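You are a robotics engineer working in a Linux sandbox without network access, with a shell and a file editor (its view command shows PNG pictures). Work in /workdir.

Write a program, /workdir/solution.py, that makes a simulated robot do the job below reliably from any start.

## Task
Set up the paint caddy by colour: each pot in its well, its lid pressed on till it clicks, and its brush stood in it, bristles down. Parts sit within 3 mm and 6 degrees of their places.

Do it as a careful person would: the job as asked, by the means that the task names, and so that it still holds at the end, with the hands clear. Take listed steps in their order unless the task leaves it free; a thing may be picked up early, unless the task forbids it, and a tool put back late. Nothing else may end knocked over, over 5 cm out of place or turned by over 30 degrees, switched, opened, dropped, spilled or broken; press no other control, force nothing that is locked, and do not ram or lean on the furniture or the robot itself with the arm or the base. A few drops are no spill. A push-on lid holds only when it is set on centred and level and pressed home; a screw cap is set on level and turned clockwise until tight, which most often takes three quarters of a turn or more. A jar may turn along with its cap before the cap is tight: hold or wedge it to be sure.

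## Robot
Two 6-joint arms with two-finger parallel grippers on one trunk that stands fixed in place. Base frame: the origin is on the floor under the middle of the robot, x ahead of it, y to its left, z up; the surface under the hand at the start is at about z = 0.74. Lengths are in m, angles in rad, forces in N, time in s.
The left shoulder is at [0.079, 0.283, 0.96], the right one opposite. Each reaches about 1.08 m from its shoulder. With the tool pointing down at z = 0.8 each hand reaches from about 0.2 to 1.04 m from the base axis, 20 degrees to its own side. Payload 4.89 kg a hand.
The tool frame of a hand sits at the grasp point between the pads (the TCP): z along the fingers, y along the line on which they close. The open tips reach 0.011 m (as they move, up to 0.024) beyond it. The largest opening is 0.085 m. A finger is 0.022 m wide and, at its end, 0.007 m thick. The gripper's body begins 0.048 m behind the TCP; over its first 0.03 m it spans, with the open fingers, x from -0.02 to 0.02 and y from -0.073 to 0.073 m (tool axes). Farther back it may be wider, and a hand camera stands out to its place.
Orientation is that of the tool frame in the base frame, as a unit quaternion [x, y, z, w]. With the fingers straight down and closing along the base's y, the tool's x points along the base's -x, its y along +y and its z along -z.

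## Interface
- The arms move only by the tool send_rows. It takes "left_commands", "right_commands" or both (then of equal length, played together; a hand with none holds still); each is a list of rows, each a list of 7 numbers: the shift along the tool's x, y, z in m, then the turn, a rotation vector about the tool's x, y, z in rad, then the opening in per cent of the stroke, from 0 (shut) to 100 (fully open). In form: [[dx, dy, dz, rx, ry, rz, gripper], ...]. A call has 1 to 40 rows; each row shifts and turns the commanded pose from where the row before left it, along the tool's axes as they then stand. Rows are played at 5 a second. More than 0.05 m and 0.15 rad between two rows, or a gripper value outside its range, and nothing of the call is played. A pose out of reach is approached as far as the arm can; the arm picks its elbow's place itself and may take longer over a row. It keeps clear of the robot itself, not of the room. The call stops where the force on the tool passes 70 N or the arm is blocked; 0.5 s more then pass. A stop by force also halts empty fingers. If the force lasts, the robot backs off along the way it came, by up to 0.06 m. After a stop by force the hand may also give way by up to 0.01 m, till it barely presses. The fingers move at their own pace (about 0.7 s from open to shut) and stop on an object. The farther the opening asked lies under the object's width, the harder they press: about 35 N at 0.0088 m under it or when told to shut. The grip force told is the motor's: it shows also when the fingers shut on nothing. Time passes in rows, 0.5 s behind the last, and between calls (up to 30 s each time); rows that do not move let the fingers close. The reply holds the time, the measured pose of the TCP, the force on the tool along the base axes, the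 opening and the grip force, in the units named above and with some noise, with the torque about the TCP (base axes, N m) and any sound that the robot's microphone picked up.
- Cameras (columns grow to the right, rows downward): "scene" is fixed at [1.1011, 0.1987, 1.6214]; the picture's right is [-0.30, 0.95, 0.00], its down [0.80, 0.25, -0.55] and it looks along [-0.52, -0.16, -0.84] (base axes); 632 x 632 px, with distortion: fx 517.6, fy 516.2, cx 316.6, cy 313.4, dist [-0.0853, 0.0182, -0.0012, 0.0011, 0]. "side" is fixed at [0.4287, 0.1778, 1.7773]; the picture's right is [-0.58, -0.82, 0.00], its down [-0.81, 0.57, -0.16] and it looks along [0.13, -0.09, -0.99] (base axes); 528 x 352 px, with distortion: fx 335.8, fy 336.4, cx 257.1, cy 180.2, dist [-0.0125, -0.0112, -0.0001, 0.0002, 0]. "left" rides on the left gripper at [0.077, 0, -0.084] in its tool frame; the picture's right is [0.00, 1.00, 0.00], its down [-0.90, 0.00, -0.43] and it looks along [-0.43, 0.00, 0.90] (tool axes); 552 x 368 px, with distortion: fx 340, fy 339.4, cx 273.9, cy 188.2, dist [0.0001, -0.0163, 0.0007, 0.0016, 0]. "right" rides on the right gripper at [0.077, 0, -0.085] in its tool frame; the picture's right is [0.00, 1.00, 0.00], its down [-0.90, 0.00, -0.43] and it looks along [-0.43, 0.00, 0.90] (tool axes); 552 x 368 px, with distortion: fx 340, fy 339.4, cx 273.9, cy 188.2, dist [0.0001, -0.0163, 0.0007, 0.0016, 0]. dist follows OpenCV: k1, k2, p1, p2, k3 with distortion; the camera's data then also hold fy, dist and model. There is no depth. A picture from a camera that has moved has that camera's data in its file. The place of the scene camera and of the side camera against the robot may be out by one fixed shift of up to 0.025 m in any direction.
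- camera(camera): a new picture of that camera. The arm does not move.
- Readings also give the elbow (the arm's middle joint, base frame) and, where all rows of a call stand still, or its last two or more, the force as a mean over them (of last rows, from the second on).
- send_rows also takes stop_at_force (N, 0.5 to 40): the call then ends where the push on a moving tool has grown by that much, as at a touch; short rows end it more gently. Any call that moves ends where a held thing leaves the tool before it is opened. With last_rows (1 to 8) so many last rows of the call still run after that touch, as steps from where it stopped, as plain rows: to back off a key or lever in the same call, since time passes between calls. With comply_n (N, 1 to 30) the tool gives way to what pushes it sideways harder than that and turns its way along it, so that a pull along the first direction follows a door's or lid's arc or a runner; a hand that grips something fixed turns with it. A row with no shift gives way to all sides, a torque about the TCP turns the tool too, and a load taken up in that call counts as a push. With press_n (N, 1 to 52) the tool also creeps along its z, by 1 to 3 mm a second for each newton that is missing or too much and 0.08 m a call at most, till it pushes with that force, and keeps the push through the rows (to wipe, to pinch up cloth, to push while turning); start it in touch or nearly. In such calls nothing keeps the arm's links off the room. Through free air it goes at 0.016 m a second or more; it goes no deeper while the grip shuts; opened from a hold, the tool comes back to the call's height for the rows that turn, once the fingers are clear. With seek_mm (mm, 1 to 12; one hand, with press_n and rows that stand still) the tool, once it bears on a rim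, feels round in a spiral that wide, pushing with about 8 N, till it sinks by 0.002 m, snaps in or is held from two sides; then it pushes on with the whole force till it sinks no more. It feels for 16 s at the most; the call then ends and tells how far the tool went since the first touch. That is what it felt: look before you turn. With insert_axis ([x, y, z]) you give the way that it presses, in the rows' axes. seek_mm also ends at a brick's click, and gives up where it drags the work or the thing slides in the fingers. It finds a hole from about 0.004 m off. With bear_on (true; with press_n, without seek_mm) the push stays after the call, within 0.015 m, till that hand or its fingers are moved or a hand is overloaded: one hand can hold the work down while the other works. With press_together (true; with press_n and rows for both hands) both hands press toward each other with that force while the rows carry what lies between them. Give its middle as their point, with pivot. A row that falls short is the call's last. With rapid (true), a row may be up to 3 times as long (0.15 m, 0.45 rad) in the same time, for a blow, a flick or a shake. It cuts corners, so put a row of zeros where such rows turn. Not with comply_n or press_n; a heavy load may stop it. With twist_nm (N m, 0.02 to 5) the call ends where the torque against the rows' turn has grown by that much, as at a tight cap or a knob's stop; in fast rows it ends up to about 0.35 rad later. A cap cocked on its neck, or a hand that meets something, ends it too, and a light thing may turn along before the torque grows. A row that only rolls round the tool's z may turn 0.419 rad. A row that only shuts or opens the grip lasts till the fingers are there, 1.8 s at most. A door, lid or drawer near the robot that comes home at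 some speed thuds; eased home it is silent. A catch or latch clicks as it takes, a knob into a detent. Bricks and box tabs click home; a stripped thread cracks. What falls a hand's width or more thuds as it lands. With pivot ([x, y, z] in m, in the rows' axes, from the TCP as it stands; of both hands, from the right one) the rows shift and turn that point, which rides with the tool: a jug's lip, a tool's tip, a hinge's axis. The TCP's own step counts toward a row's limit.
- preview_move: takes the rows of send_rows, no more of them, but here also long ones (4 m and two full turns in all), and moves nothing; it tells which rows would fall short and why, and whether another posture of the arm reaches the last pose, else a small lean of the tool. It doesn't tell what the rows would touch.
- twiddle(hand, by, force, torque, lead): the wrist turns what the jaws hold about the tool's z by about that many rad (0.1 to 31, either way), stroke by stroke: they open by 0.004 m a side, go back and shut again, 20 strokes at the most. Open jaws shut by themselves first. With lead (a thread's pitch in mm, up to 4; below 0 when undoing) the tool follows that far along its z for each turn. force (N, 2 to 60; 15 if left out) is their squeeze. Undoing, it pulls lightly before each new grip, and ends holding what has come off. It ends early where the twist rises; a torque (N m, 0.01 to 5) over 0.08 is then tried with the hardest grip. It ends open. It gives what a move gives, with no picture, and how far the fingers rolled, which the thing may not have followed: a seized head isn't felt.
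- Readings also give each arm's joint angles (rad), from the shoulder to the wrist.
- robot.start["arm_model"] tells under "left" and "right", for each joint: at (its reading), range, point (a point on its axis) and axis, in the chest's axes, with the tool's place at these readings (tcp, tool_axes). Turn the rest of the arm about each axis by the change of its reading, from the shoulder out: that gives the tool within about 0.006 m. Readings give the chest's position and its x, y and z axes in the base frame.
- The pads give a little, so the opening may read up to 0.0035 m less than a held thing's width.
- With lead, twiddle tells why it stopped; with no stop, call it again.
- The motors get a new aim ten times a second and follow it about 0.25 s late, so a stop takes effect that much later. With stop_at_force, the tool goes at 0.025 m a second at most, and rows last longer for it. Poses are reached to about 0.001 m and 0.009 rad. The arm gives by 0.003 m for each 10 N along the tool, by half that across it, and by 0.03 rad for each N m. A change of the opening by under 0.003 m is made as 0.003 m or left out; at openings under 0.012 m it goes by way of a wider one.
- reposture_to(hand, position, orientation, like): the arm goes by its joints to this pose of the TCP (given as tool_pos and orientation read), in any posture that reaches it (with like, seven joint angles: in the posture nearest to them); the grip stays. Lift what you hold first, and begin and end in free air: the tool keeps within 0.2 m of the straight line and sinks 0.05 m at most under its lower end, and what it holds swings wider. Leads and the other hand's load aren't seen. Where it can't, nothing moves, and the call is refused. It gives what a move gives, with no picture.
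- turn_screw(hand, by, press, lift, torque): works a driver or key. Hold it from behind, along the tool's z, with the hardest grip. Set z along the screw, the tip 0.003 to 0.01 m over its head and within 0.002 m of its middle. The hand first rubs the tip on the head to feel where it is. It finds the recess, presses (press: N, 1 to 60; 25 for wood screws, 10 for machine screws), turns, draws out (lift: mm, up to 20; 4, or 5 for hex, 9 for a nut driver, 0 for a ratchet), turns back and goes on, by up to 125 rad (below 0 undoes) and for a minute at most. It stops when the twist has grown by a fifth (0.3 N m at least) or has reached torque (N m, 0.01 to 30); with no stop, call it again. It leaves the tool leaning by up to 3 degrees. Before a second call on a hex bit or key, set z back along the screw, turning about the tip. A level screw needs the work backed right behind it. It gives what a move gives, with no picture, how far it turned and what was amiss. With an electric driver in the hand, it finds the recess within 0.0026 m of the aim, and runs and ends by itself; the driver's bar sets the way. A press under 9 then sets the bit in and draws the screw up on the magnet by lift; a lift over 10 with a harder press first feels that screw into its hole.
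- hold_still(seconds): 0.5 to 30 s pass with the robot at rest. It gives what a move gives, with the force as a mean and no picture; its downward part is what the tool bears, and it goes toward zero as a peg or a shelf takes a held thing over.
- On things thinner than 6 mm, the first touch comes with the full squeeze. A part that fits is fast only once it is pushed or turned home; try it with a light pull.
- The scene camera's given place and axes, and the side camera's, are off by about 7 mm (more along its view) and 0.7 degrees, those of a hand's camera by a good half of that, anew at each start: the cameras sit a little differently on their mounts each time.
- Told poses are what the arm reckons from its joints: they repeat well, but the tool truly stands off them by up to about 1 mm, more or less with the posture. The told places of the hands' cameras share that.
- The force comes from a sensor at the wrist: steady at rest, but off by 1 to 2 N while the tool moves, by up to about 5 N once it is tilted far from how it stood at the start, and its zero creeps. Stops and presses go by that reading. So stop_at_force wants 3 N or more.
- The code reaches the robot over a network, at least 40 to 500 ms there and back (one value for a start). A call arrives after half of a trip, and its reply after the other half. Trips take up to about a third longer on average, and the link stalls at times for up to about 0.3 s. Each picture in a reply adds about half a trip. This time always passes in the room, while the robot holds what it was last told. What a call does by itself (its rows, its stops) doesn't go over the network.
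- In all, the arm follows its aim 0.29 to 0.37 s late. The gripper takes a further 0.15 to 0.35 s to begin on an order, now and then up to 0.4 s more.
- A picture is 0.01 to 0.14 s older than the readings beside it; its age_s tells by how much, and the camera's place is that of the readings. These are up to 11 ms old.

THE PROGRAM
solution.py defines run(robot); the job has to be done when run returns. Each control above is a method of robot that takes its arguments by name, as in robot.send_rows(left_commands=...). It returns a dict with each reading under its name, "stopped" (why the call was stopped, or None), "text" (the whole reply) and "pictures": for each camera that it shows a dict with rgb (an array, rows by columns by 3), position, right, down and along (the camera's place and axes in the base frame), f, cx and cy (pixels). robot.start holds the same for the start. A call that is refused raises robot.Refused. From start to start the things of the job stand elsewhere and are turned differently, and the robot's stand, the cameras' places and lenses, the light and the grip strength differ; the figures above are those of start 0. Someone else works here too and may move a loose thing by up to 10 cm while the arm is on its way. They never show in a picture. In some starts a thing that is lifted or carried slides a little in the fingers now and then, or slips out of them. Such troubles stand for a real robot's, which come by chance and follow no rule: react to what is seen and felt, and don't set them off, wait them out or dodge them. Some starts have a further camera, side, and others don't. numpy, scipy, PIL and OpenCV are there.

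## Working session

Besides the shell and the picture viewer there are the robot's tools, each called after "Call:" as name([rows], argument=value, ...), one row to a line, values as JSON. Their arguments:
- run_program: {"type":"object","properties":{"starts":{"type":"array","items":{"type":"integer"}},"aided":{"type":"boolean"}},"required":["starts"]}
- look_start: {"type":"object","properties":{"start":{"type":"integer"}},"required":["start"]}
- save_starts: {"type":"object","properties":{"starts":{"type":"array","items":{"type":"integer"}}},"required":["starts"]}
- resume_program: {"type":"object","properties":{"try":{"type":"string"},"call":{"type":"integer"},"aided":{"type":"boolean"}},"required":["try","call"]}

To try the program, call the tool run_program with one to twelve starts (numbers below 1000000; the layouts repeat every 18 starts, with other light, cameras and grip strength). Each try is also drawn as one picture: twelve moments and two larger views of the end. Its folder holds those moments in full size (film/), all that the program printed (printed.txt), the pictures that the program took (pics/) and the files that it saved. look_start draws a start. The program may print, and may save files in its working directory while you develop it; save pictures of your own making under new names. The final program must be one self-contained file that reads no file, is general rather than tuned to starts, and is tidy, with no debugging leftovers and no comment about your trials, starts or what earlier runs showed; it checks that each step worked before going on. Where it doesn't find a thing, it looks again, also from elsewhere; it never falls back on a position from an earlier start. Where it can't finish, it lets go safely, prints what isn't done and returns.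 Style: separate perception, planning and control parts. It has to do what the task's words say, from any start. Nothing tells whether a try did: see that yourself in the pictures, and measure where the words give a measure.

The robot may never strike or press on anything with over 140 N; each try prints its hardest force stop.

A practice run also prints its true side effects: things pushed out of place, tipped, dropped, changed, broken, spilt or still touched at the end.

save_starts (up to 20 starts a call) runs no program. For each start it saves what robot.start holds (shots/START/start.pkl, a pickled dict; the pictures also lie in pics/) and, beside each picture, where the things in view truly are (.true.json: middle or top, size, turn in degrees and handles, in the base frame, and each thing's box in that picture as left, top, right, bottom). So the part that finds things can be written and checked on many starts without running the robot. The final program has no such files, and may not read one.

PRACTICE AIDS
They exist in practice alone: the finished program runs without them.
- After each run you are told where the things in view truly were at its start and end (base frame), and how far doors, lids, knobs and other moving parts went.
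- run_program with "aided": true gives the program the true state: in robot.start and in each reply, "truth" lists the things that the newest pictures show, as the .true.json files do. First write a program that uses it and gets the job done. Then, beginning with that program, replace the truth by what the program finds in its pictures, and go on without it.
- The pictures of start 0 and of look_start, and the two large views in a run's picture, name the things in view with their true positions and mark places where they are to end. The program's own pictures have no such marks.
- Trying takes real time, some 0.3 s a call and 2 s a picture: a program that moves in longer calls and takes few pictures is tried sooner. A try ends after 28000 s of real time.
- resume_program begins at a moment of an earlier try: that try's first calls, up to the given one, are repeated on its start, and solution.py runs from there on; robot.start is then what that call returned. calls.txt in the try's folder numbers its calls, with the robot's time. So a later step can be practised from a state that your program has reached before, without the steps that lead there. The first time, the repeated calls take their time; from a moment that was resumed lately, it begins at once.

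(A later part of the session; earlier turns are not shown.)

Call:
run_program(starts=[0,2,3,8,10,12,14,15], aided=true)

```text
start 0: the program ran to its end; ended at 10 s after 12 calls; force stops 0; side effects: none; picture: runs/009_start0/film.png
truly, at the start (base frame, m): paint caddy middle [0.61, 0.0, 0.753], turned -90.0 degrees; red paint pot middle [0.549, 0.217, 0.767], turned -107.0 degrees; red chubby brush middle [0.745, -0.291, 0.817], turned -95.0 degrees; yellow paint pot middle [0.748, 0.211, 0.767], turned -67.0 degrees; yellow chubby brush middle [0.755, -0.159, 0.817], turned -95.0 degrees; blue paint pot middle [0.489, -0.19, 0.767], turned -159.0 degrees; blue chubby brush middle [0.748, -0.247, 0.817], turned -95.0 degrees; orange paint pot middle [0.671, 0.26, 0.767], turned -9.0 degrees; orange chubby brush middle [0.741, -0.334, 0.817], turned -95.0 degrees; green paint pot middle [0.579, 0.368, 0.767], turned 83.0 degrees; green chubby brush middle [0.752, -0.203, 0.817], turned -95.0 degrees; red funnel lid middle [0.574, -0.325, 0.751], turned -125.0 degrees; yellow funnel lid middle [0.59, -0.213, 0.751], turned 164.0 degrees; blue funnel lid middle [0.743, 0.116, 0.751], turned -13.0 degrees; orange funnel lid middle [0.472, -0.332, 0.751], turned 6.0 degrees; green funnel lid middle [0.466, 0.29, 0.751], turned -84.0 degrees
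truly, at the end (base frame, m): paint caddy middle [0.61, 0.0, 0.753], turned -90.0 degrees; red paint pot middle [0.549, 0.217, 0.767], turned -107.0 degrees; red chubby brush middle [0.745, -0.291, 0.817], turned -95.0 degrees; yellow paint pot middle [0.748, 0.211, 0.767], turned -67.0 degrees; yellow chubby brush middle [0.755, -0.159, 0.817], turned -95.0 degrees; blue paint pot middle [0.489, -0.19, 0.767], turned -159.0 degrees; blue chubby brush middle [0.748, -0.247, 0.817], turned -95.0 degrees; orange paint pot middle [0.671, 0.26, 0.767], turned -9.0 degrees; orange chubby brush middle [0.741, -0.334, 0.817], turned -95.0 degrees; green paint pot middle [0.579, 0.368, 0.767], turned 83.0 degrees; green chubby brush middle [0.752, -0.203, 0.817], turned -95.0 degrees; red funnel lid middle [0.574, -0.325, 0.751], turned -125.0 degrees; yellow funnel lid middle [0.59, -0.213, 0.751], turned 164.0 degrees; blue funnel lid middle [0.743, 0.116, 0.751], turned -13.0 degrees; orange funnel lid middle [0.472, -0.332, 0.751], turned 6.0 degrees; green funnel lid middle [0.466, 0.29, 0.751], turned -84.0 degrees
move left [0.6  0.3  1.15] err mm [0.3 0.5 0.1] rot [-0.0059 -0.0049 -0.0009] None  t 1.5 F [-0.1, -0.6, 1.0] w 0.0851 0.0
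move right [ 0.6  -0.3   1.15] err mm [-0.4  0.1  0.7] rot [-0.002  -0.0009 -0.0003] None  t 3.2 F [-0.7, 0.8, 0.3] w 0.0851 0.0
move left [0.7  0.3  1.15] err mm [0.4 0.4 0. ] rot [0.    0.006 0.002] None  t 4.8 F [-0.5, -0.2, 0.3] w 0.0851 0.0
move right [ 0.7  -0.3   1.15] err mm [ 0.1 -0.2  0. ] rot [0.    0.004 0.   ] None  t 6.1 F [-0.5, 0.2, -0.4] w 0.0851 0.0
move left [0.7  0.17 1.15] err mm [ 0.2  1.  -0.3] rot [0.    0.002 0.002] None  t 8.6 F [0.2, 0.3, 0.5] w 0.0851 0.0
move right [ 0.7  -0.17  1.15] err mm [-0.2  0.4  0. ] rot [0.004 0.    0.   ] None  t 9.9 F [0.3, 0.6, -0.5] w 0.0851 0.0

start 2: the program ran to its end; ended at 14 s after 12 calls; force stops 0; side effects: none; picture: runs/009_start2/film.png
truly, at the start (base frame, m): paint caddy middle [0.761, 0.019, 0.753], turned -6.0 degrees; red paint pot middle [0.619, 0.188, 0.767], turned -62.0 degrees; red chubby brush middle [0.942, -0.352, 0.817], turned -87.0 degrees; yellow paint pot middle [0.86, 0.357, 0.767], turned -11.0 degrees; yellow chubby brush middle [0.935, -0.22, 0.817], turned -87.0 degrees; blue paint pot middle [0.679, -0.246, 0.767], turned 171.0 degrees; blue chubby brush middle [0.94, -0.308, 0.817], turned -87.0 degrees; orange paint pot middle [0.831, 0.238, 0.767], turned -86.0 degrees; orange chubby brush middle [0.944, -0.396, 0.817], turned -87.0 degrees; green paint pot middle [0.761, 0.277, 0.767], turned 97.0 degrees; green chubby brush middle [0.937, -0.264, 0.817], turned -87.0 degrees; red funnel lid middle [0.777, -0.261, 0.751], turned 86.0 degrees; yellow funnel lid middle [0.837, -0.183, 0.751], turned 177.0 degrees; blue funnel lid middle [0.92, 0.26, 0.751], turned 94.0 degrees; orange funnel lid middle [0.65, -0.38, 0.751], turned 132.0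 degrees; green funnel lid middle [0.62, 0.288, 0.751], turned -22.0 degrees
truly, at the end (base frame, m): paint caddy middle [0.761, 0.019, 0.753], turned -6.0 degrees; red paint pot middle [0.619, 0.188, 0.767], turned -62.0 degrees; red chubby brush middle [0.942, -0.352, 0.817], turned -87.0 degrees; yellow paint pot middle [0.86, 0.357, 0.767], turned -11.0 degrees; yellow chubby brush middle [0.935, -0.22, 0.817], turned -87.0 degrees; blue paint pot middle [0.679, -0.246, 0.767], turned 171.0 degrees; blue chubby brush middle [0.94, -0.308, 0.817], turned -87.0 degrees; orange paint pot middle [0.831, 0.238, 0.767], turned -86.0 degrees; orange chubby brush middle [0.944, -0.396, 0.817], turned -87.0 degrees; green paint pot middle [0.761, 0.277, 0.767], turned 97.0 degrees; green chubby brush middle [0.937, -0.264, 0.817], turned -87.0 degrees; red funnel lid middle [0.777, -0.261, 0.751], turned 86.0 degrees; yellow funnel lid middle [0.837, -0.183, 0.751], turned 177.0 degrees; blue funnel lid middle [0.92, 0.26, 0.751], turned 94.0 degrees; orange funnel lid middle [0.65, -0.38, 0.751], turned 132.0 degrees; green funnel lid middle [0.62, 0.288, 0.751], turned -22.0 degrees
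move left [0.6  0.3  1.15] err mm [-0.6  0.  -0.1] rot [ 0.002  -0.0029  0.0003] None  t 1.6 F [-0.4, 0.3, -0.7] w 0.0851 0.1
move right [ 0.6  -0.3   1.15] err mm [ 0.3  0.2 -0.2] rot [-0.0059 -0.0049 -0.0009] None  t 3.7 F [-0.2, 0.2, -0.3] w 0.0851 0.1
move left [0.7  0.3  1.15] err mm [-0.3 -0.2  0.4] rot [-0.002  0.002  0.   ] None  t 6.4 F [-0.9, 0.7, 0.1] w 0.0851 0.1
move right [ 0.7  -0.3   1.15] err mm [ 0.3 -0.4 -0.1] rot [-0.004  0.002  0.002] None  t 8.1 F [0.4, 0.3, -0.3] w 0.0851 0.0
move left [0.7  0.17 1.15] err mm [-0.6  0.4 -0.4] rot [-0.006 -0.002  0.   ] None  t 10.9 F [-0.3, 0.9, -0.6] w 0.0851 0.1
move right [ 0.7  -0.17  1.15] err mm [-0.2 -0.1 -0.5] rot [0.    0.    0.002] None  t 12.5 F [0.3, 0.2, 0.1] w 0.0851 0.0

start 3: the program ran to its end; ended at 12 s after 12 calls; force stops 0; side effects: none; picture: runs/009_start3/film.png
truly, at the start (base frame, m): paint caddy middle [0.667, -0.066, 0.753], turned -170.0 degrees; red paint pot middle [0.533, 0.086, 0.767], turned -142.0 degrees; red chubby brush middle [0.897, -0.353, 0.817], turned -71.0 degrees; yellow paint pot middle [0.757, 0.292, 0.767], turned -39.0 degrees; yellow chubby brush middle [0.854, -0.228, 0.817], turned -71.0 degrees; blue paint pot middle [0.51, -0.24, 0.767], turned -74.0 degrees; blue chubby brush middle [0.882, -0.312, 0.817], turned -71.0 degrees; orange paint pot middle [0.63, 0.159, 0.767], turned 21.0 degrees; orange chubby brush middle [0.911, -0.395, 0.817], turned -71.0 degrees; green paint pot middle [0.735, 0.199, 0.767], turned -173.0 degrees; green chubby brush middle [0.868, -0.27, 0.817], turned -71.0 degrees; red funnel lid middle [0.696, -0.427, 0.751], turned 52.0 degrees; yellow funnel lid middle [0.755, -0.274, 0.751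], turned 136.0 degrees; blue funnel lid middle [0.748, 0.096, 0.751], turned -175.0 degrees; orange funnel lid middle [0.606, -0.36, 0.751], turned -13.0 degrees; green funnel lid middle [0.543, 0.194, 0.751], turned 146.0 degrees
truly, at the end (base frame, m): paint caddy middle [0.667, -0.066, 0.753], turned -170.0 degrees; red paint pot middle [0.533, 0.086, 0.767], turned -142.0 degrees; red chubby brush middle [0.897, -0.353, 0.817], turned -71.0 degrees; yellow paint pot middle [0.757, 0.292, 0.767], turned -39.0 degrees; yellow chubby brush middle [0.854, -0.228, 0.817], turned -71.0 degrees; blue paint pot middle [0.51, -0.24, 0.767], turned -74.0 degrees; blue chubby brush middle [0.882, -0.312, 0.817], turned -71.0 degrees; orange paint pot middle [0.63, 0.159, 0.767], turned 21.0 degrees; orange chubby brush middle [0.911, -0.395, 0.817], turned -71.0 degrees; green paint pot middle [0.735, 0.199, 0.767], turned -173.0 degrees; green chubby brush middle [0.868, -0.27, 0.817], turned -71.0 degrees; red funnel lid middle [0.696, -0.427, 0.751], turned 52.0 degrees; yellow funnel lid middle [0.755, -0.274, 0.751], turned 136.0 degrees; blue funnel lid middle [0.748, 0.096, 0.751], turned -175.0 degrees; orange funnel lid middle [0.606, -0.36, 0.751], turned -13.0 degrees; green funnel lid middle [0.543, 0.194, 0.751], turned 146.0 degrees
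move left [0.6  0.3  1.15] err mm [ 0.  -0.2  0. ] rot [ 0.     -0.0029  0.    ] None  t 1.6 F [-0.4, -0.3, 0.2] w 0.0852 0.1
move right [ 0.6  -0.3   1.15] err mm [-0.7 -0.2 -0.5] rot [-0.0079 -0.0029 -0.0012] None  t 3.2 F [-0.6, 1.0, -1.3] w 0.0852 0.0
move left [0.7  0.3  1.15] err mm [0.  0.2 0.3] rot [-0.002 -0.002  0.   ] None  t 5.4 F [-0.5, 0.1, -0.5] w 0.0852 0.1
move right [ 0.7  -0.3   1.15] err mm [0.3 0.2 0.4] rot [-0.002  0.002  0.   ] None  t 6.8 F [-1.0, -0.3, 0.3] w 0.0852 0.0
move left [0.7  0.17 1.15] err mm [-0.4 -0.4 -0.2] rot [-0.004  0.     0.   ] None  t 8.9 F [0.4, -0.5, 0.0] w 0.0852 0.1
move right [ 0.7  -0.17  1.15] err mm [ 0.2 -1.4  0.4] rot [-0.002 -0.002  0.   ] None  t 11.2 F [0.0, -0.2, 0.9] w 0.0852 0.0

start 8: the program ran to its end; ended at 9 s after 12 calls; force stops 0; side effects: none; picture: runs/009_start8/film.png
truly, at the start (base frame, m): paint caddy middle [0.682, 0.143, 0.753], turned 180.0 degrees; red paint pot middle [0.472, 0.139, 0.767], turned 20.0 degrees; red chubby brush middle [0.762, -0.165, 0.817], turned -88.0 degrees; yellow paint pot middle [0.756, 0.419, 0.767], turned -40.0 degrees; yellow chubby brush middle [0.758, -0.033, 0.817], turned -88.0 degrees; blue paint pot middle [0.552, -0.092, 0.767], turned -13.0 degrees; blue chubby brush middle [0.761, -0.121, 0.817], turned -88.0 degrees; orange paint pot middle [0.558, 0.323, 0.767], turned -35.0 degrees; orange chubby brush middle [0.763, -0.209, 0.817], turned -88.0 degrees; green paint pot middle [0.642, 0.34, 0.767], turned -102.0 degrees; green chubby brush middle [0.759, -0.077, 0.817], turned -88.0 degrees; red funnel lid middle [0.674, -0.201, 0.751], turned 145.0 degrees; yellow funnel lid middle [0.658, -0.071, 0.751],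 turned -153.0 degrees; blue funnel lid middle [0.752, 0.329, 0.751], turned 3.0 degrees; orange funnel lid middle [0.528, -0.187, 0.751], turned -52.0 degrees; green funnel lid middle [0.504, 0.409, 0.751], turned -162.0 degrees
truly, at the end (base frame, m): paint caddy middle [0.682, 0.143, 0.753], turned 180.0 degrees; red paint pot middle [0.472, 0.139, 0.767], turned 20.0 degrees; red chubby brush middle [0.762, -0.165, 0.817], turned -88.0 degrees; yellow paint pot middle [0.756, 0.419, 0.767], turned -40.0 degrees; yellow chubby brush middle [0.758, -0.033, 0.817], turned -88.0 degrees; blue paint pot middle [0.552, -0.092, 0.767], turned -13.0 degrees; blue chubby brush middle [0.761, -0.121, 0.817], turned -88.0 degrees; orange paint pot middle [0.558, 0.323, 0.767], turned -35.0 degrees; orange chubby brush middle [0.763, -0.209, 0.817], turned -88.0 degrees; green paint pot middle [0.642, 0.34, 0.767], turned -102.0 degrees; green chubby brush middle [0.759, -0.077, 0.817], turned -88.0 degrees; red funnel lid middle [0.674, -0.201, 0.751], turned 145.0 degrees; yellow funnel lid middle [0.658, -0.071, 0.751], turned -153.0 degrees; blue funnel lid middle [0.752, 0.329, 0.751], turned 3.0 degrees; orange funnel lid middle [0.528, -0.187, 0.751], turned -52.0 degrees; green funnel lid middle [0.504, 0.409, 0.751], turned -162.0 degrees
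move left [0.6  0.3  1.15] err mm [-0.2  0.1 -0.2] rot [-0.004  -0.0029 -0.0006] None  t 1.5 F [-0.3, 0.3, -0.2] w 0.0851 0.0
move right [ 0.6  -0.3   1.15] err mm [-0.4  0.4  0.4] rot [-0.0079 -0.0049 -0.0012] None  t 3.2 F [-0.2, 0.3, -0.1] w 0.0851 0.0
move left [0.7  0.3  1.15] err mm [ 0.3  0.  -0.1] rot [0.002 0.004 0.   ] None  t 4.8 F [0.2, 0.2, 0.0] w 0.0851 0.0
move right [ 0.7  -0.3   1.15] err mm [0.1 0.5 0. ] rot [-0.002  0.006  0.   ] None  t 6.1 F [-0.3, 0.2, -0.7] w 0.0851 0.0
move left [0.7  0.17 1.15] err mm [-0.2  0.1  0.1] rot [-0.004 -0.002  0.   ] None  t 7.8 F [0.1, 0.2, 0.2] w 0.0851 0.0
move right [ 0.7  -0.17  1.15] err mm [-0.3  0.1 -0.2] rot [0.002 0.    0.   ] None  t 9.1 F [-0.4, -0.4, 0.6] w 0.0851 0.0

start 10: the program ran to its end; ended at 11 s after 12 calls; force stops 0; side effects: none; picture: runs/009_start10/film.png
truly, at the start (base frame, m): paint caddy middle [0.767, 0.034, 0.753], turned -92.0 degrees; red paint pot middle [0.64, 0.115, 0.767], turned 95.0 degrees; red chubby brush middle [0.957, -0.309, 0.817], turned -81.0 degrees; yellow paint pot middle [0.926, 0.334, 0.767], turned 124.0 degrees; yellow chubby brush middle [0.937, -0.179, 0.817], turned -81.0 degrees; blue paint pot middle [0.646, -0.166, 0.767], turned 176.0 degrees; blue chubby brush middle [0.951, -0.266, 0.817], turned -81.0 degrees; orange paint pot middle [0.787, 0.242, 0.767], turned -18.0 degrees; orange chubby brush middle [0.964, -0.353, 0.817], turned -81.0 degrees; green paint pot middle [0.73, 0.367, 0.767], turned -124.0 degrees; green chubby brush middle [0.944, -0.222, 0.817], turned -81.0 degrees; red funnel lid middle [0.825, -0.288, 0.751], turned 109.0 degrees; yellow funnel lid middle [0.728, -0.222, 0.751], turned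 -83.0 degrees; blue funnel lid middle [0.927, 0.178, 0.751], turned 130.0 degrees; orange funnel lid middle [0.66, -0.381, 0.751], turned 23.0 degrees; green funnel lid middle [0.637, 0.356, 0.751], turned -27.0 degrees
truly, at the end (base frame, m): paint caddy middle [0.767, 0.034, 0.753], turned -92.0 degrees; red paint pot middle [0.64, 0.115, 0.767], turned 95.0 degrees; red chubby brush middle [0.957, -0.309, 0.817], turned -81.0 degrees; yellow paint pot middle [0.926, 0.334, 0.767], turned 124.0 degrees; yellow chubby brush middle [0.937, -0.179, 0.817], turned -81.0 degrees; blue paint pot middle [0.646, -0.166, 0.767], turned 176.0 degrees; blue chubby brush middle [0.951, -0.266, 0.817], turned -81.0 degrees; orange paint pot middle [0.787, 0.242, 0.767], turned -18.0 degrees; orange chubby brush middle [0.964, -0.353, 0.817], turned -81.0 degrees; green paint pot middle [0.73, 0.367, 0.767], turned -124.0 degrees; green chubby brush middle [0.944, -0.222, 0.817], turned -81.0 degrees; red funnel lid middle [0.825, -0.288, 0.751], turned 109.0 degrees; yellow funnel lid middle [0.728, -0.222, 0.751], turned -83.0 degrees; blue funnel lid middle [0.927, 0.178, 0.751], turned 130.0 degrees; orange funnel lid middle [0.66, -0.381, 0.751], turned 23.0 degrees; green funnel lid middle [0.637, 0.356, 0.751], turned -27.0 degrees
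move left [0.6  0.3  1.15] err mm [-0.4  0.4 -0.1] rot [-0.0037 -0.0029 -0.0026] None  t 1.6 F [0.5, 1.0, -1.0] w 0.0852 0.1
move right [ 0.6  -0.3   1.15] err mm [-0.1  0.   0.1] rot [ 0.     -0.0029  0.    ] None  t 3.3 F [0.1, -0.2, -0.4] w 0.0852 0.0
move left [0.7  0.3  1.15] err mm [-0.6  0.1  0. ] rot [-0.004  0.004 -0.002] None  t 5.4 F [-0.3, -0.1, 0.0] w 0.0852 0.1
move right [ 0.7  -0.3   1.15] err mm [ 0.2  0.3 -0.4] rot [0.    0.006 0.   ] None  t 6.8 F [-0.8, 0.4, 0.4] w 0.0852 0.0
move left [0.7  0.17 1.15] err mm [0. 0. 0.] rot [-0.004  0.002 -0.002] None  t 8.9 F [-0.6, 0.2, 0.4] w 0.0852 0.0
move right [ 0.7  -0.17  1.15] err mm [0.2 0.2 0.4] rot [0.004 0.002 0.   ] None  t 10.4 F [-0.3, 0.2, 0.6] w 0.0852 0.0

start 12: the program ran to its end; ended at 14 s after 12 calls; force stops 0; side effects: none; picture: runs/009_start12/film.png
truly, at the start (base frame, m): paint caddy middle [0.73, 0.04, 0.753], turned 6.0 degrees; red paint pot middle [0.646, 0.337, 0.767], turned -59.0 degrees; red chubby brush middle [0.94, -0.286, 0.817], turned -71.0 degrees; yellow paint pot middle [0.89, 0.408, 0.767], turned -147.0 degrees; yellow chubby brush middle [0.897, -0.161, 0.817], turned -71.0 degrees; blue paint pot middle [0.65, -0.157, 0.767], turned -18.0 degrees; blue chubby brush middle [0.925, -0.245, 0.817], turned -71.0 degrees; orange paint pot middle [0.744, 0.213, 0.767], turned 123.0 degrees; orange chubby brush middle [0.954, -0.328, 0.817], turned -71.0 degrees; green paint pot middle [0.831, 0.327, 0.767], turned 167.0 degrees; green chubby brush middle [0.911, -0.203, 0.817], turned -71.0 degrees; red funnel lid middle [0.801, -0.293, 0.751], turned 22.0 degrees; yellow funnel lid middle [0.807, -0.138, 0.751], turned -149.0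 degrees; blue funnel lid middle [0.936, 0.234, 0.751], turned -85.0 degrees; orange funnel lid middle [0.644, -0.305, 0.751], turned -45.0 degrees; green funnel lid middle [0.708, 0.458, 0.751], turned -159.0 degrees
truly, at the end (base frame, m): paint caddy middle [0.73, 0.04, 0.753], turned 6.0 degrees; red paint pot middle [0.646, 0.337, 0.767], turned -59.0 degrees; red chubby brush middle [0.94, -0.286, 0.817], turned -71.0 degrees; yellow paint pot middle [0.89, 0.408, 0.767], turned -147.0 degrees; yellow chubby brush middle [0.897, -0.161, 0.817], turned -71.0 degrees; blue paint pot middle [0.65, -0.157, 0.767], turned -18.0 degrees; blue chubby brush middle [0.925, -0.245, 0.817], turned -71.0 degrees; orange paint pot middle [0.744, 0.213, 0.767], turned 123.0 degrees; orange chubby brush middle [0.954, -0.328, 0.817], turned -71.0 degrees; green paint pot middle [0.831, 0.327, 0.767], turned 167.0 degrees; green chubby brush middle [0.911, -0.203, 0.817], turned -71.0 degrees; red funnel lid middle [0.801, -0.293, 0.751], turned 22.0 degrees; yellow funnel lid middle [0.807, -0.138, 0.751], turned -149.0 degrees; blue funnel lid middle [0.936, 0.234, 0.751], turned -85.0 degrees; orange funnel lid middle [0.644, -0.305, 0.751], turned -45.0 degrees; green funnel lid middle [0.708, 0.458, 0.751], turned -159.0 degrees
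move left [0.6  0.3  1.15] err mm [ 0.   0.2 -0.2] rot [-0.0003  0.001   0.002 ] None  t 1.8 F [-0.4, -0.4, -1.1] w 0.0853 0.0
move right [ 0.6  -0.3   1.15] err mm [ 0.1  0.3 -0.6] rot [ 0.0043  0.001  -0.0014] None  t 4.3 F [0.0, -0.8, -0.1] w 0.0853 0.0
move left [0.7  0.3  1.15] err mm [-0.4  0.4 -0.4] rot [-0.002  0.004  0.002] None  t 6.7 F [0.0, -0.1, -0.5] w 0.0853 0.1
move right [ 0.7  -0.3   1.15] err mm [ 0.2  0.2 -0.2] rot [ 0.002  0.006 -0.002] None  t 8.3 F [0.3, 0.1, 0.0] w 0.0853 0.0
move left [0.7  0.17 1.15] err mm [0.2 0.4 0.5] rot [-0.006  0.     0.002] None  t 10.9 F [-0.4, 0.6, -0.3] w 0.0853 0.0
move right [ 0.7  -0.17  1.15] err mm [-0.1 -0.2  0.2] rot [ 0.004  0.002 -0.002] None  t 12.5 F [0.0, -0.2, -0.5] w 0.0853 0.0

start 14: the program ran to its end; ended at 13 s after 12 calls; force stops 0; side effects: none; picture: runs/009_start14/film.png
truly, at the start (base frame, m): paint caddy middle [0.846, 0.099, 0.753], turned -18.0 degrees; red paint pot middle [0.672, 0.284, 0.767], turned -177.0 degrees; red chubby brush middle [0.95, -0.278, 0.817], turned -76.0 degrees; yellow paint pot middle [0.901, 0.474, 0.767], turned -171.0 degrees; yellow chubby brush middle [0.919, -0.15, 0.817], turned -76.0 degrees; blue paint pot middle [0.704, -0.141, 0.767], turned -84.0 degrees; blue chubby brush middle [0.94, -0.235, 0.817], turned -76.0 degrees; orange paint pot middle [0.853, 0.268, 0.767], turned -93.0 degrees; orange chubby brush middle [0.96, -0.321, 0.817], turned -76.0 degrees; green paint pot middle [0.753, 0.361, 0.767], turned 173.0 degrees; green chubby brush middle [0.929, -0.193, 0.817], turned -76.0 degrees; red funnel lid middle [0.804, -0.244, 0.751], turned -122.0 degrees; yellow funnel lid middle [0.787, -0.097,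 0.751], turned -97.0 degrees; blue funnel lid middle [0.988, 0.286, 0.751], turned -68.0 degrees; orange funnel lid middle [0.667, -0.24, 0.751], turned 101.0 degrees; green funnel lid middle [0.672, 0.444, 0.751], turned 48.0 degrees
truly, at the end (base frame, m): paint caddy middle [0.846, 0.099, 0.753], turned -18.0 degrees; red paint pot middle [0.672, 0.284, 0.767], turned -177.0 degrees; red chubby brush middle [0.95, -0.278, 0.817], turned -76.0 degrees; yellow paint pot middle [0.901, 0.474, 0.767], turned -171.0 degrees; yellow chubby brush middle [0.919, -0.15, 0.817], turned -76.0 degrees; blue paint pot middle [0.704, -0.141, 0.767], turned -84.0 degrees; blue chubby brush middle [0.94, -0.235, 0.817], turned -76.0 degrees; orange paint pot middle [0.853, 0.268, 0.767], turned -93.0 degrees; orange chubby brush middle [0.96, -0.321, 0.817], turned -76.0 degrees; green paint pot middle [0.753, 0.361, 0.767], turned 173.0 degrees; green chubby brush middle [0.929, -0.193, 0.817], turned -76.0 degrees; red funnel lid middle [0.804, -0.244, 0.751], turned -122.0 degrees; yellow funnel lid middle [0.787, -0.097, 0.751], turned -97.0 degrees; blue funnel lid middle [0.988, 0.286, 0.751], turned -68.0 degrees; orange funnel lid middle [0.667, -0.24, 0.751], turned 101.0 degrees; green funnel lid middle [0.672, 0.444, 0.751], turned 48.0 degrees
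move left [0.6  0.3  1.15] err mm [-0.3  0.6  0.2] rot [-0.004  -0.0049 -0.0006] None  t 1.7 F [-0.4, 0.8, 0.4] w 0.0851 0.0
move right [ 0.6  -0.3   1.15] err mm [-0.2 -0.8  0.6] rot [-0.0017  0.001  -0.0023] None  t 4.7 F [0.5, 0.3, -0.5] w 0.0851 0.0
move left [0.7  0.3  1.15] err mm [-0.3  0.1  0.3] rot [-0.004  0.002  0.   ] None  t 6.5 F [0.1, -0.3, 0.5] w 0.0851 0.1
move right [ 0.7  -0.3   1.15] err mm [ 0.  -0.2  1. ] rot [-0.002  0.    -0.002] None  t 8.8 F [0.1, -0.3, -0.1] w 0.0851 0.0
move left [0.7  0.17 1.15] err mm [-0.2  0.2 -0.3] rot [-0.006 -0.002  0.   ] None  t 10.5 F [-0.3, 0.2, 0.2] w 0.0851 0.1
move right [ 0.7  -0.17  1.15] err mm [0.3 0.2 1. ] rot [ 0.     0.    -0.002] None  t 12.0 F [0.0, -0.1, -0.4] w 0.0851 0.1

start 15: the program ran to its end; ended at 12 s after 12 calls; force stops 0; side effects: none; picture: runs/009_start15/film.png
truly, at the start (base frame, m): paint caddy middle [0.715, -0.1, 0.753], turned 158.0 degrees; red paint pot middle [0.51, 0.028, 0.767], turned 176.0 degrees; red chubby brush middle [0.873, -0.407, 0.817], turned -115.0 degrees; yellow paint pot middle [0.831, 0.238, 0.767], turned 87.0 degrees; yellow chubby brush middle [0.93, -0.288, 0.817], turned -115.0 degrees; blue paint pot middle [0.52, -0.333, 0.767], turned -108.0 degrees; blue chubby brush middle [0.892, -0.368, 0.817], turned -115.0 degrees; orange paint pot middle [0.592, 0.088, 0.767], turned -40.0 degrees; orange chubby brush middle [0.854, -0.447, 0.817], turned -115.0 degrees; green paint pot middle [0.707, 0.237, 0.767], turned 63.0 degrees; green chubby brush middle [0.911, -0.328, 0.817], turned -115.0 degrees; red funnel lid middle [0.722, -0.453, 0.751], turned 111.0 degrees; yellow funnel lid middle [0.678, -0.288, 0.751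], turned 84.0 degrees; blue funnel lid middle [0.73, 0.125, 0.751], turned -165.0 degrees; orange funnel lid middle [0.536, -0.433, 0.751], turned 120.0 degrees; green funnel lid middle [0.508, 0.239, 0.751], turned 23.0 degrees
truly, at the end (base frame, m): paint caddy middle [0.715, -0.1, 0.753], turned 158.0 degrees; red paint pot middle [0.51, 0.028, 0.767], turned 176.0 degrees; red chubby brush middle [0.873, -0.407, 0.817], turned -115.0 degrees; yellow paint pot middle [0.831, 0.238, 0.767], turned 87.0 degrees; yellow chubby brush middle [0.93, -0.288, 0.817], turned -115.0 degrees; blue paint pot middle [0.52, -0.333, 0.767], turned -108.0 degrees; blue chubby brush middle [0.892, -0.368, 0.817], turned -115.0 degrees; orange paint pot middle [0.592, 0.088, 0.767], turned -40.0 degrees; orange chubby brush middle [0.854, -0.447, 0.817], turned -115.0 degrees; green paint pot middle [0.707, 0.237, 0.767], turned 63.0 degrees; green chubby brush middle [0.911, -0.328, 0.817], turned -115.0 degrees; red funnel lid middle [0.722, -0.453, 0.751], turned 111.0 degrees; yellow funnel lid middle [0.678, -0.288, 0.751], turned 84.0 degrees; blue funnel lid middle [0.73, 0.125, 0.751], turned -165.0 degrees; orange funnel lid middle [0.536, -0.433, 0.751], turned 120.0 degrees; green funnel lid middle [0.508, 0.239, 0.751], turned 23.0 degrees
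move left [0.6  0.3  1.15] err mm [-0.3  0.3  0.5] rot [ 0.     -0.0049  0.    ] None  t 1.4 F [0.8, 0.5, 1.6] w 0.0853 0.1
move right [ 0.6  -0.3   1.15] err mm [-0.2 -0.2  0. ] rot [-0.002  -0.0009 -0.0003] None  t 3.1 F [0.9, -0.5, -0.2] w 0.0853 0.1
move left [0.7  0.3  1.15] err mm [-0.5  0.2 -0.2] rot [0.002 0.002 0.   ] None  t 5.4 F [0.5, 0.1, 1.0] w 0.0853 0.1
move right [ 0.7  -0.3   1.15] err mm [ 0.   0.  -0.5] rot [-0.002  0.006  0.   ] None  t 7.0 F [0.3, -1.2, 0.3] w 0.0853 0.1
move left [0.7  0.17 1.15] err mm [-0.4 -0.2  0.5] rot [-0.002 -0.002  0.   ] None  t 9.3 F [0.8, 0.0, 1.0] w 0.0853 0.0
move right [ 0.7  -0.17  1.15] err mm [-0.2  0.2 -0.2] rot [0.002 0.    0.   ] None  t 10.8 F [-0.7, -0.7, -0.5] w 0.0853 0.2
```

```bash
cd /workdir; ls; ls src dev runs; cat src/a_model.py
```

```text
dev
out
pics
runs
shots
solution.py
src
start0
dev:
ba.py
col.py
geo.py
grip.py
kin.py
mont.py
prof.py
summ.py
summ2.py
x1.py
x2.py
x3.py
x4.py
x5.py
x6.py
x7.py
xlib.py

runs:
002_start0
003_start0
004_start0
005_start0
006_start0
007_start0
009_start0
009_start10
009_start12
009_start14
009_start15
009_start2
009_start3
009_start8

src:
a_model.py
b_see.py
"""Set up the paint caddy by colour: pots into their wells, lids clicked on, brushes stood in.

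The file has four parts: the model of the things, perception, planning and control.
Lengths are in metres, angles in radians, forces in newtons; all places are in the base frame.
"""

from dataclasses import dataclass, field, replace

import cv2
import numpy as np
from scipy.spatial.transform import Rotation

# =============================================================================================
# Model
# =============================================================================================

UP = np.array([0.0, 0.0, 1.0])
TABLE_Z = 0.74
COLOURS = ("red", "yellow", "blue", "orange", "green")

CADDY_HALF_SIZE = np.array([0.135, 0.080])
CADDY_HEIGHT = 0.026
RING_RADIUS = 0.034
RACK_HEIGHT = 0.046
RACK_FLOOR = 0.006


class Trouble(Exception):
    """A step did not go as planned."""


@dataclass(frozen=True, eq=False)
class Shape:
    """A round part. Heights count from its foot along its axis."""

    name: str
    height: float
    radius: float
    profile: tuple      # (radius, height) corners of its coloured outside, from the foot up
    mouth: tuple        # (radius, height, normal of the face round it) of its dark opening
    grip_height: float  # where the pads take it
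    seat: float         # height of its foot over the table once it is in place


POT = Shape("pot", 0.055, 0.025, ((0.0235, 0.0), (0.025, 0.0015), (0.025, 0.055)),
            (0.023, 0.055, (0.0, 1.0)), 0.043, 0.006)
LID = Shape("lid", 0.022, 0.0285, ((0.0285, 0.0), (0.0285, 0.020), (0.0265, 0.022)),
            (0.0068, 0.013, (-0.64, 0.77)), 0.013, 0.053)
BRUSH = Shape("brush", 0.142, 0.0085,
              ((0.0057, 0.044), (0.0057, 0.078), (0.0085, 0.099), (0.0085, 0.136), (0.0055, 0.142)),
              (), 0.123, 0.009)


@dataclass(frozen=True, eq=False)
class Pose:
    """Place and axes (as columns) of a tool."""

    position: np.ndarray
    axes: np.ndarray

    def shifted(self, by):
        return Pose(self.position + by, self.axes)


@dataclass(frozen=True, eq=False)
class Part:
    """A pot, lid or brush somewhere."""

    shape: Shape
    colour: str
    foot: np.ndarray
    axis: np.ndarray = field(default_factory=UP.copy)

    def __str__(self):
        return f"{self.colour} {self.shape.name}"

    @property
    def key(self):
        return self.shape, self.colour

    @property
    def middle(self):
        return self.at(self.shape.height / 2)

    @property
    def tilt(self):
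        return angle_between(self.axis, UP)

    def at(self, height):
        return self.foot + height * self.axis

    def carried(self, start, end):
        """Where the part gets to when a tool that holds it goes from start to end."""
        turn = end.axes @ start.axes.T
        return replace(self, foot=end.position + turn @ (self.foot - start.position),
                       axis=turn @ self.axis)


def dot(a, b):
    return np.sum(a * b, axis=-1)


def norm(v):
    return np.linalg.norm(v, axis=-1)


def unit(v):
    return v / (norm(v)[..., None] + 1e-12)


def level(v):
    return v * [1.0, 1.0, 0.0]


def angle_between(a, b):
    return np.arccos(np.clip(dot(a, b), -1.0, 1.0))


def wrapped(angle):
    return (angle + np.pi) % (2 * np.pi) - np.pi


def turn_by(vector):
    return Rotation.from_rotvec(vector).as_matrix()


def turn_onto(a, b):
    """The least turn that takes direction a to direction b."""
    about = np.cross(a, b)
    if norm(about) < 1e-9:
        about = np.cross(a, [1.0, 0.0, 0.0])
    return turn_by(unit(about) * angle_between(a, b))


def circle(count):
    """Unit vectors evenly round the vertical."""
    angles = np.arange(count) * 2 * np.pi / count
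    return np.stack([np.cos(angles), np.sin(angles), np.zeros(count)], axis=-1)


def grid(*ranges):
    return np.stack(np.meshgrid(*ranges, indexing="ij"), axis=-1).reshape(-1, len(ranges))


def tip_depth(width):
    """How far the finger tips reach beyond the TCP at an opening."""
    link = 0.057
    sine = 0.652 - (0.085 - width) / (2 * link)
    return 0.011 + link * (np.sqrt(1 - sine ** 2) - np.sqrt(1 - 0.652 ** 2))
```

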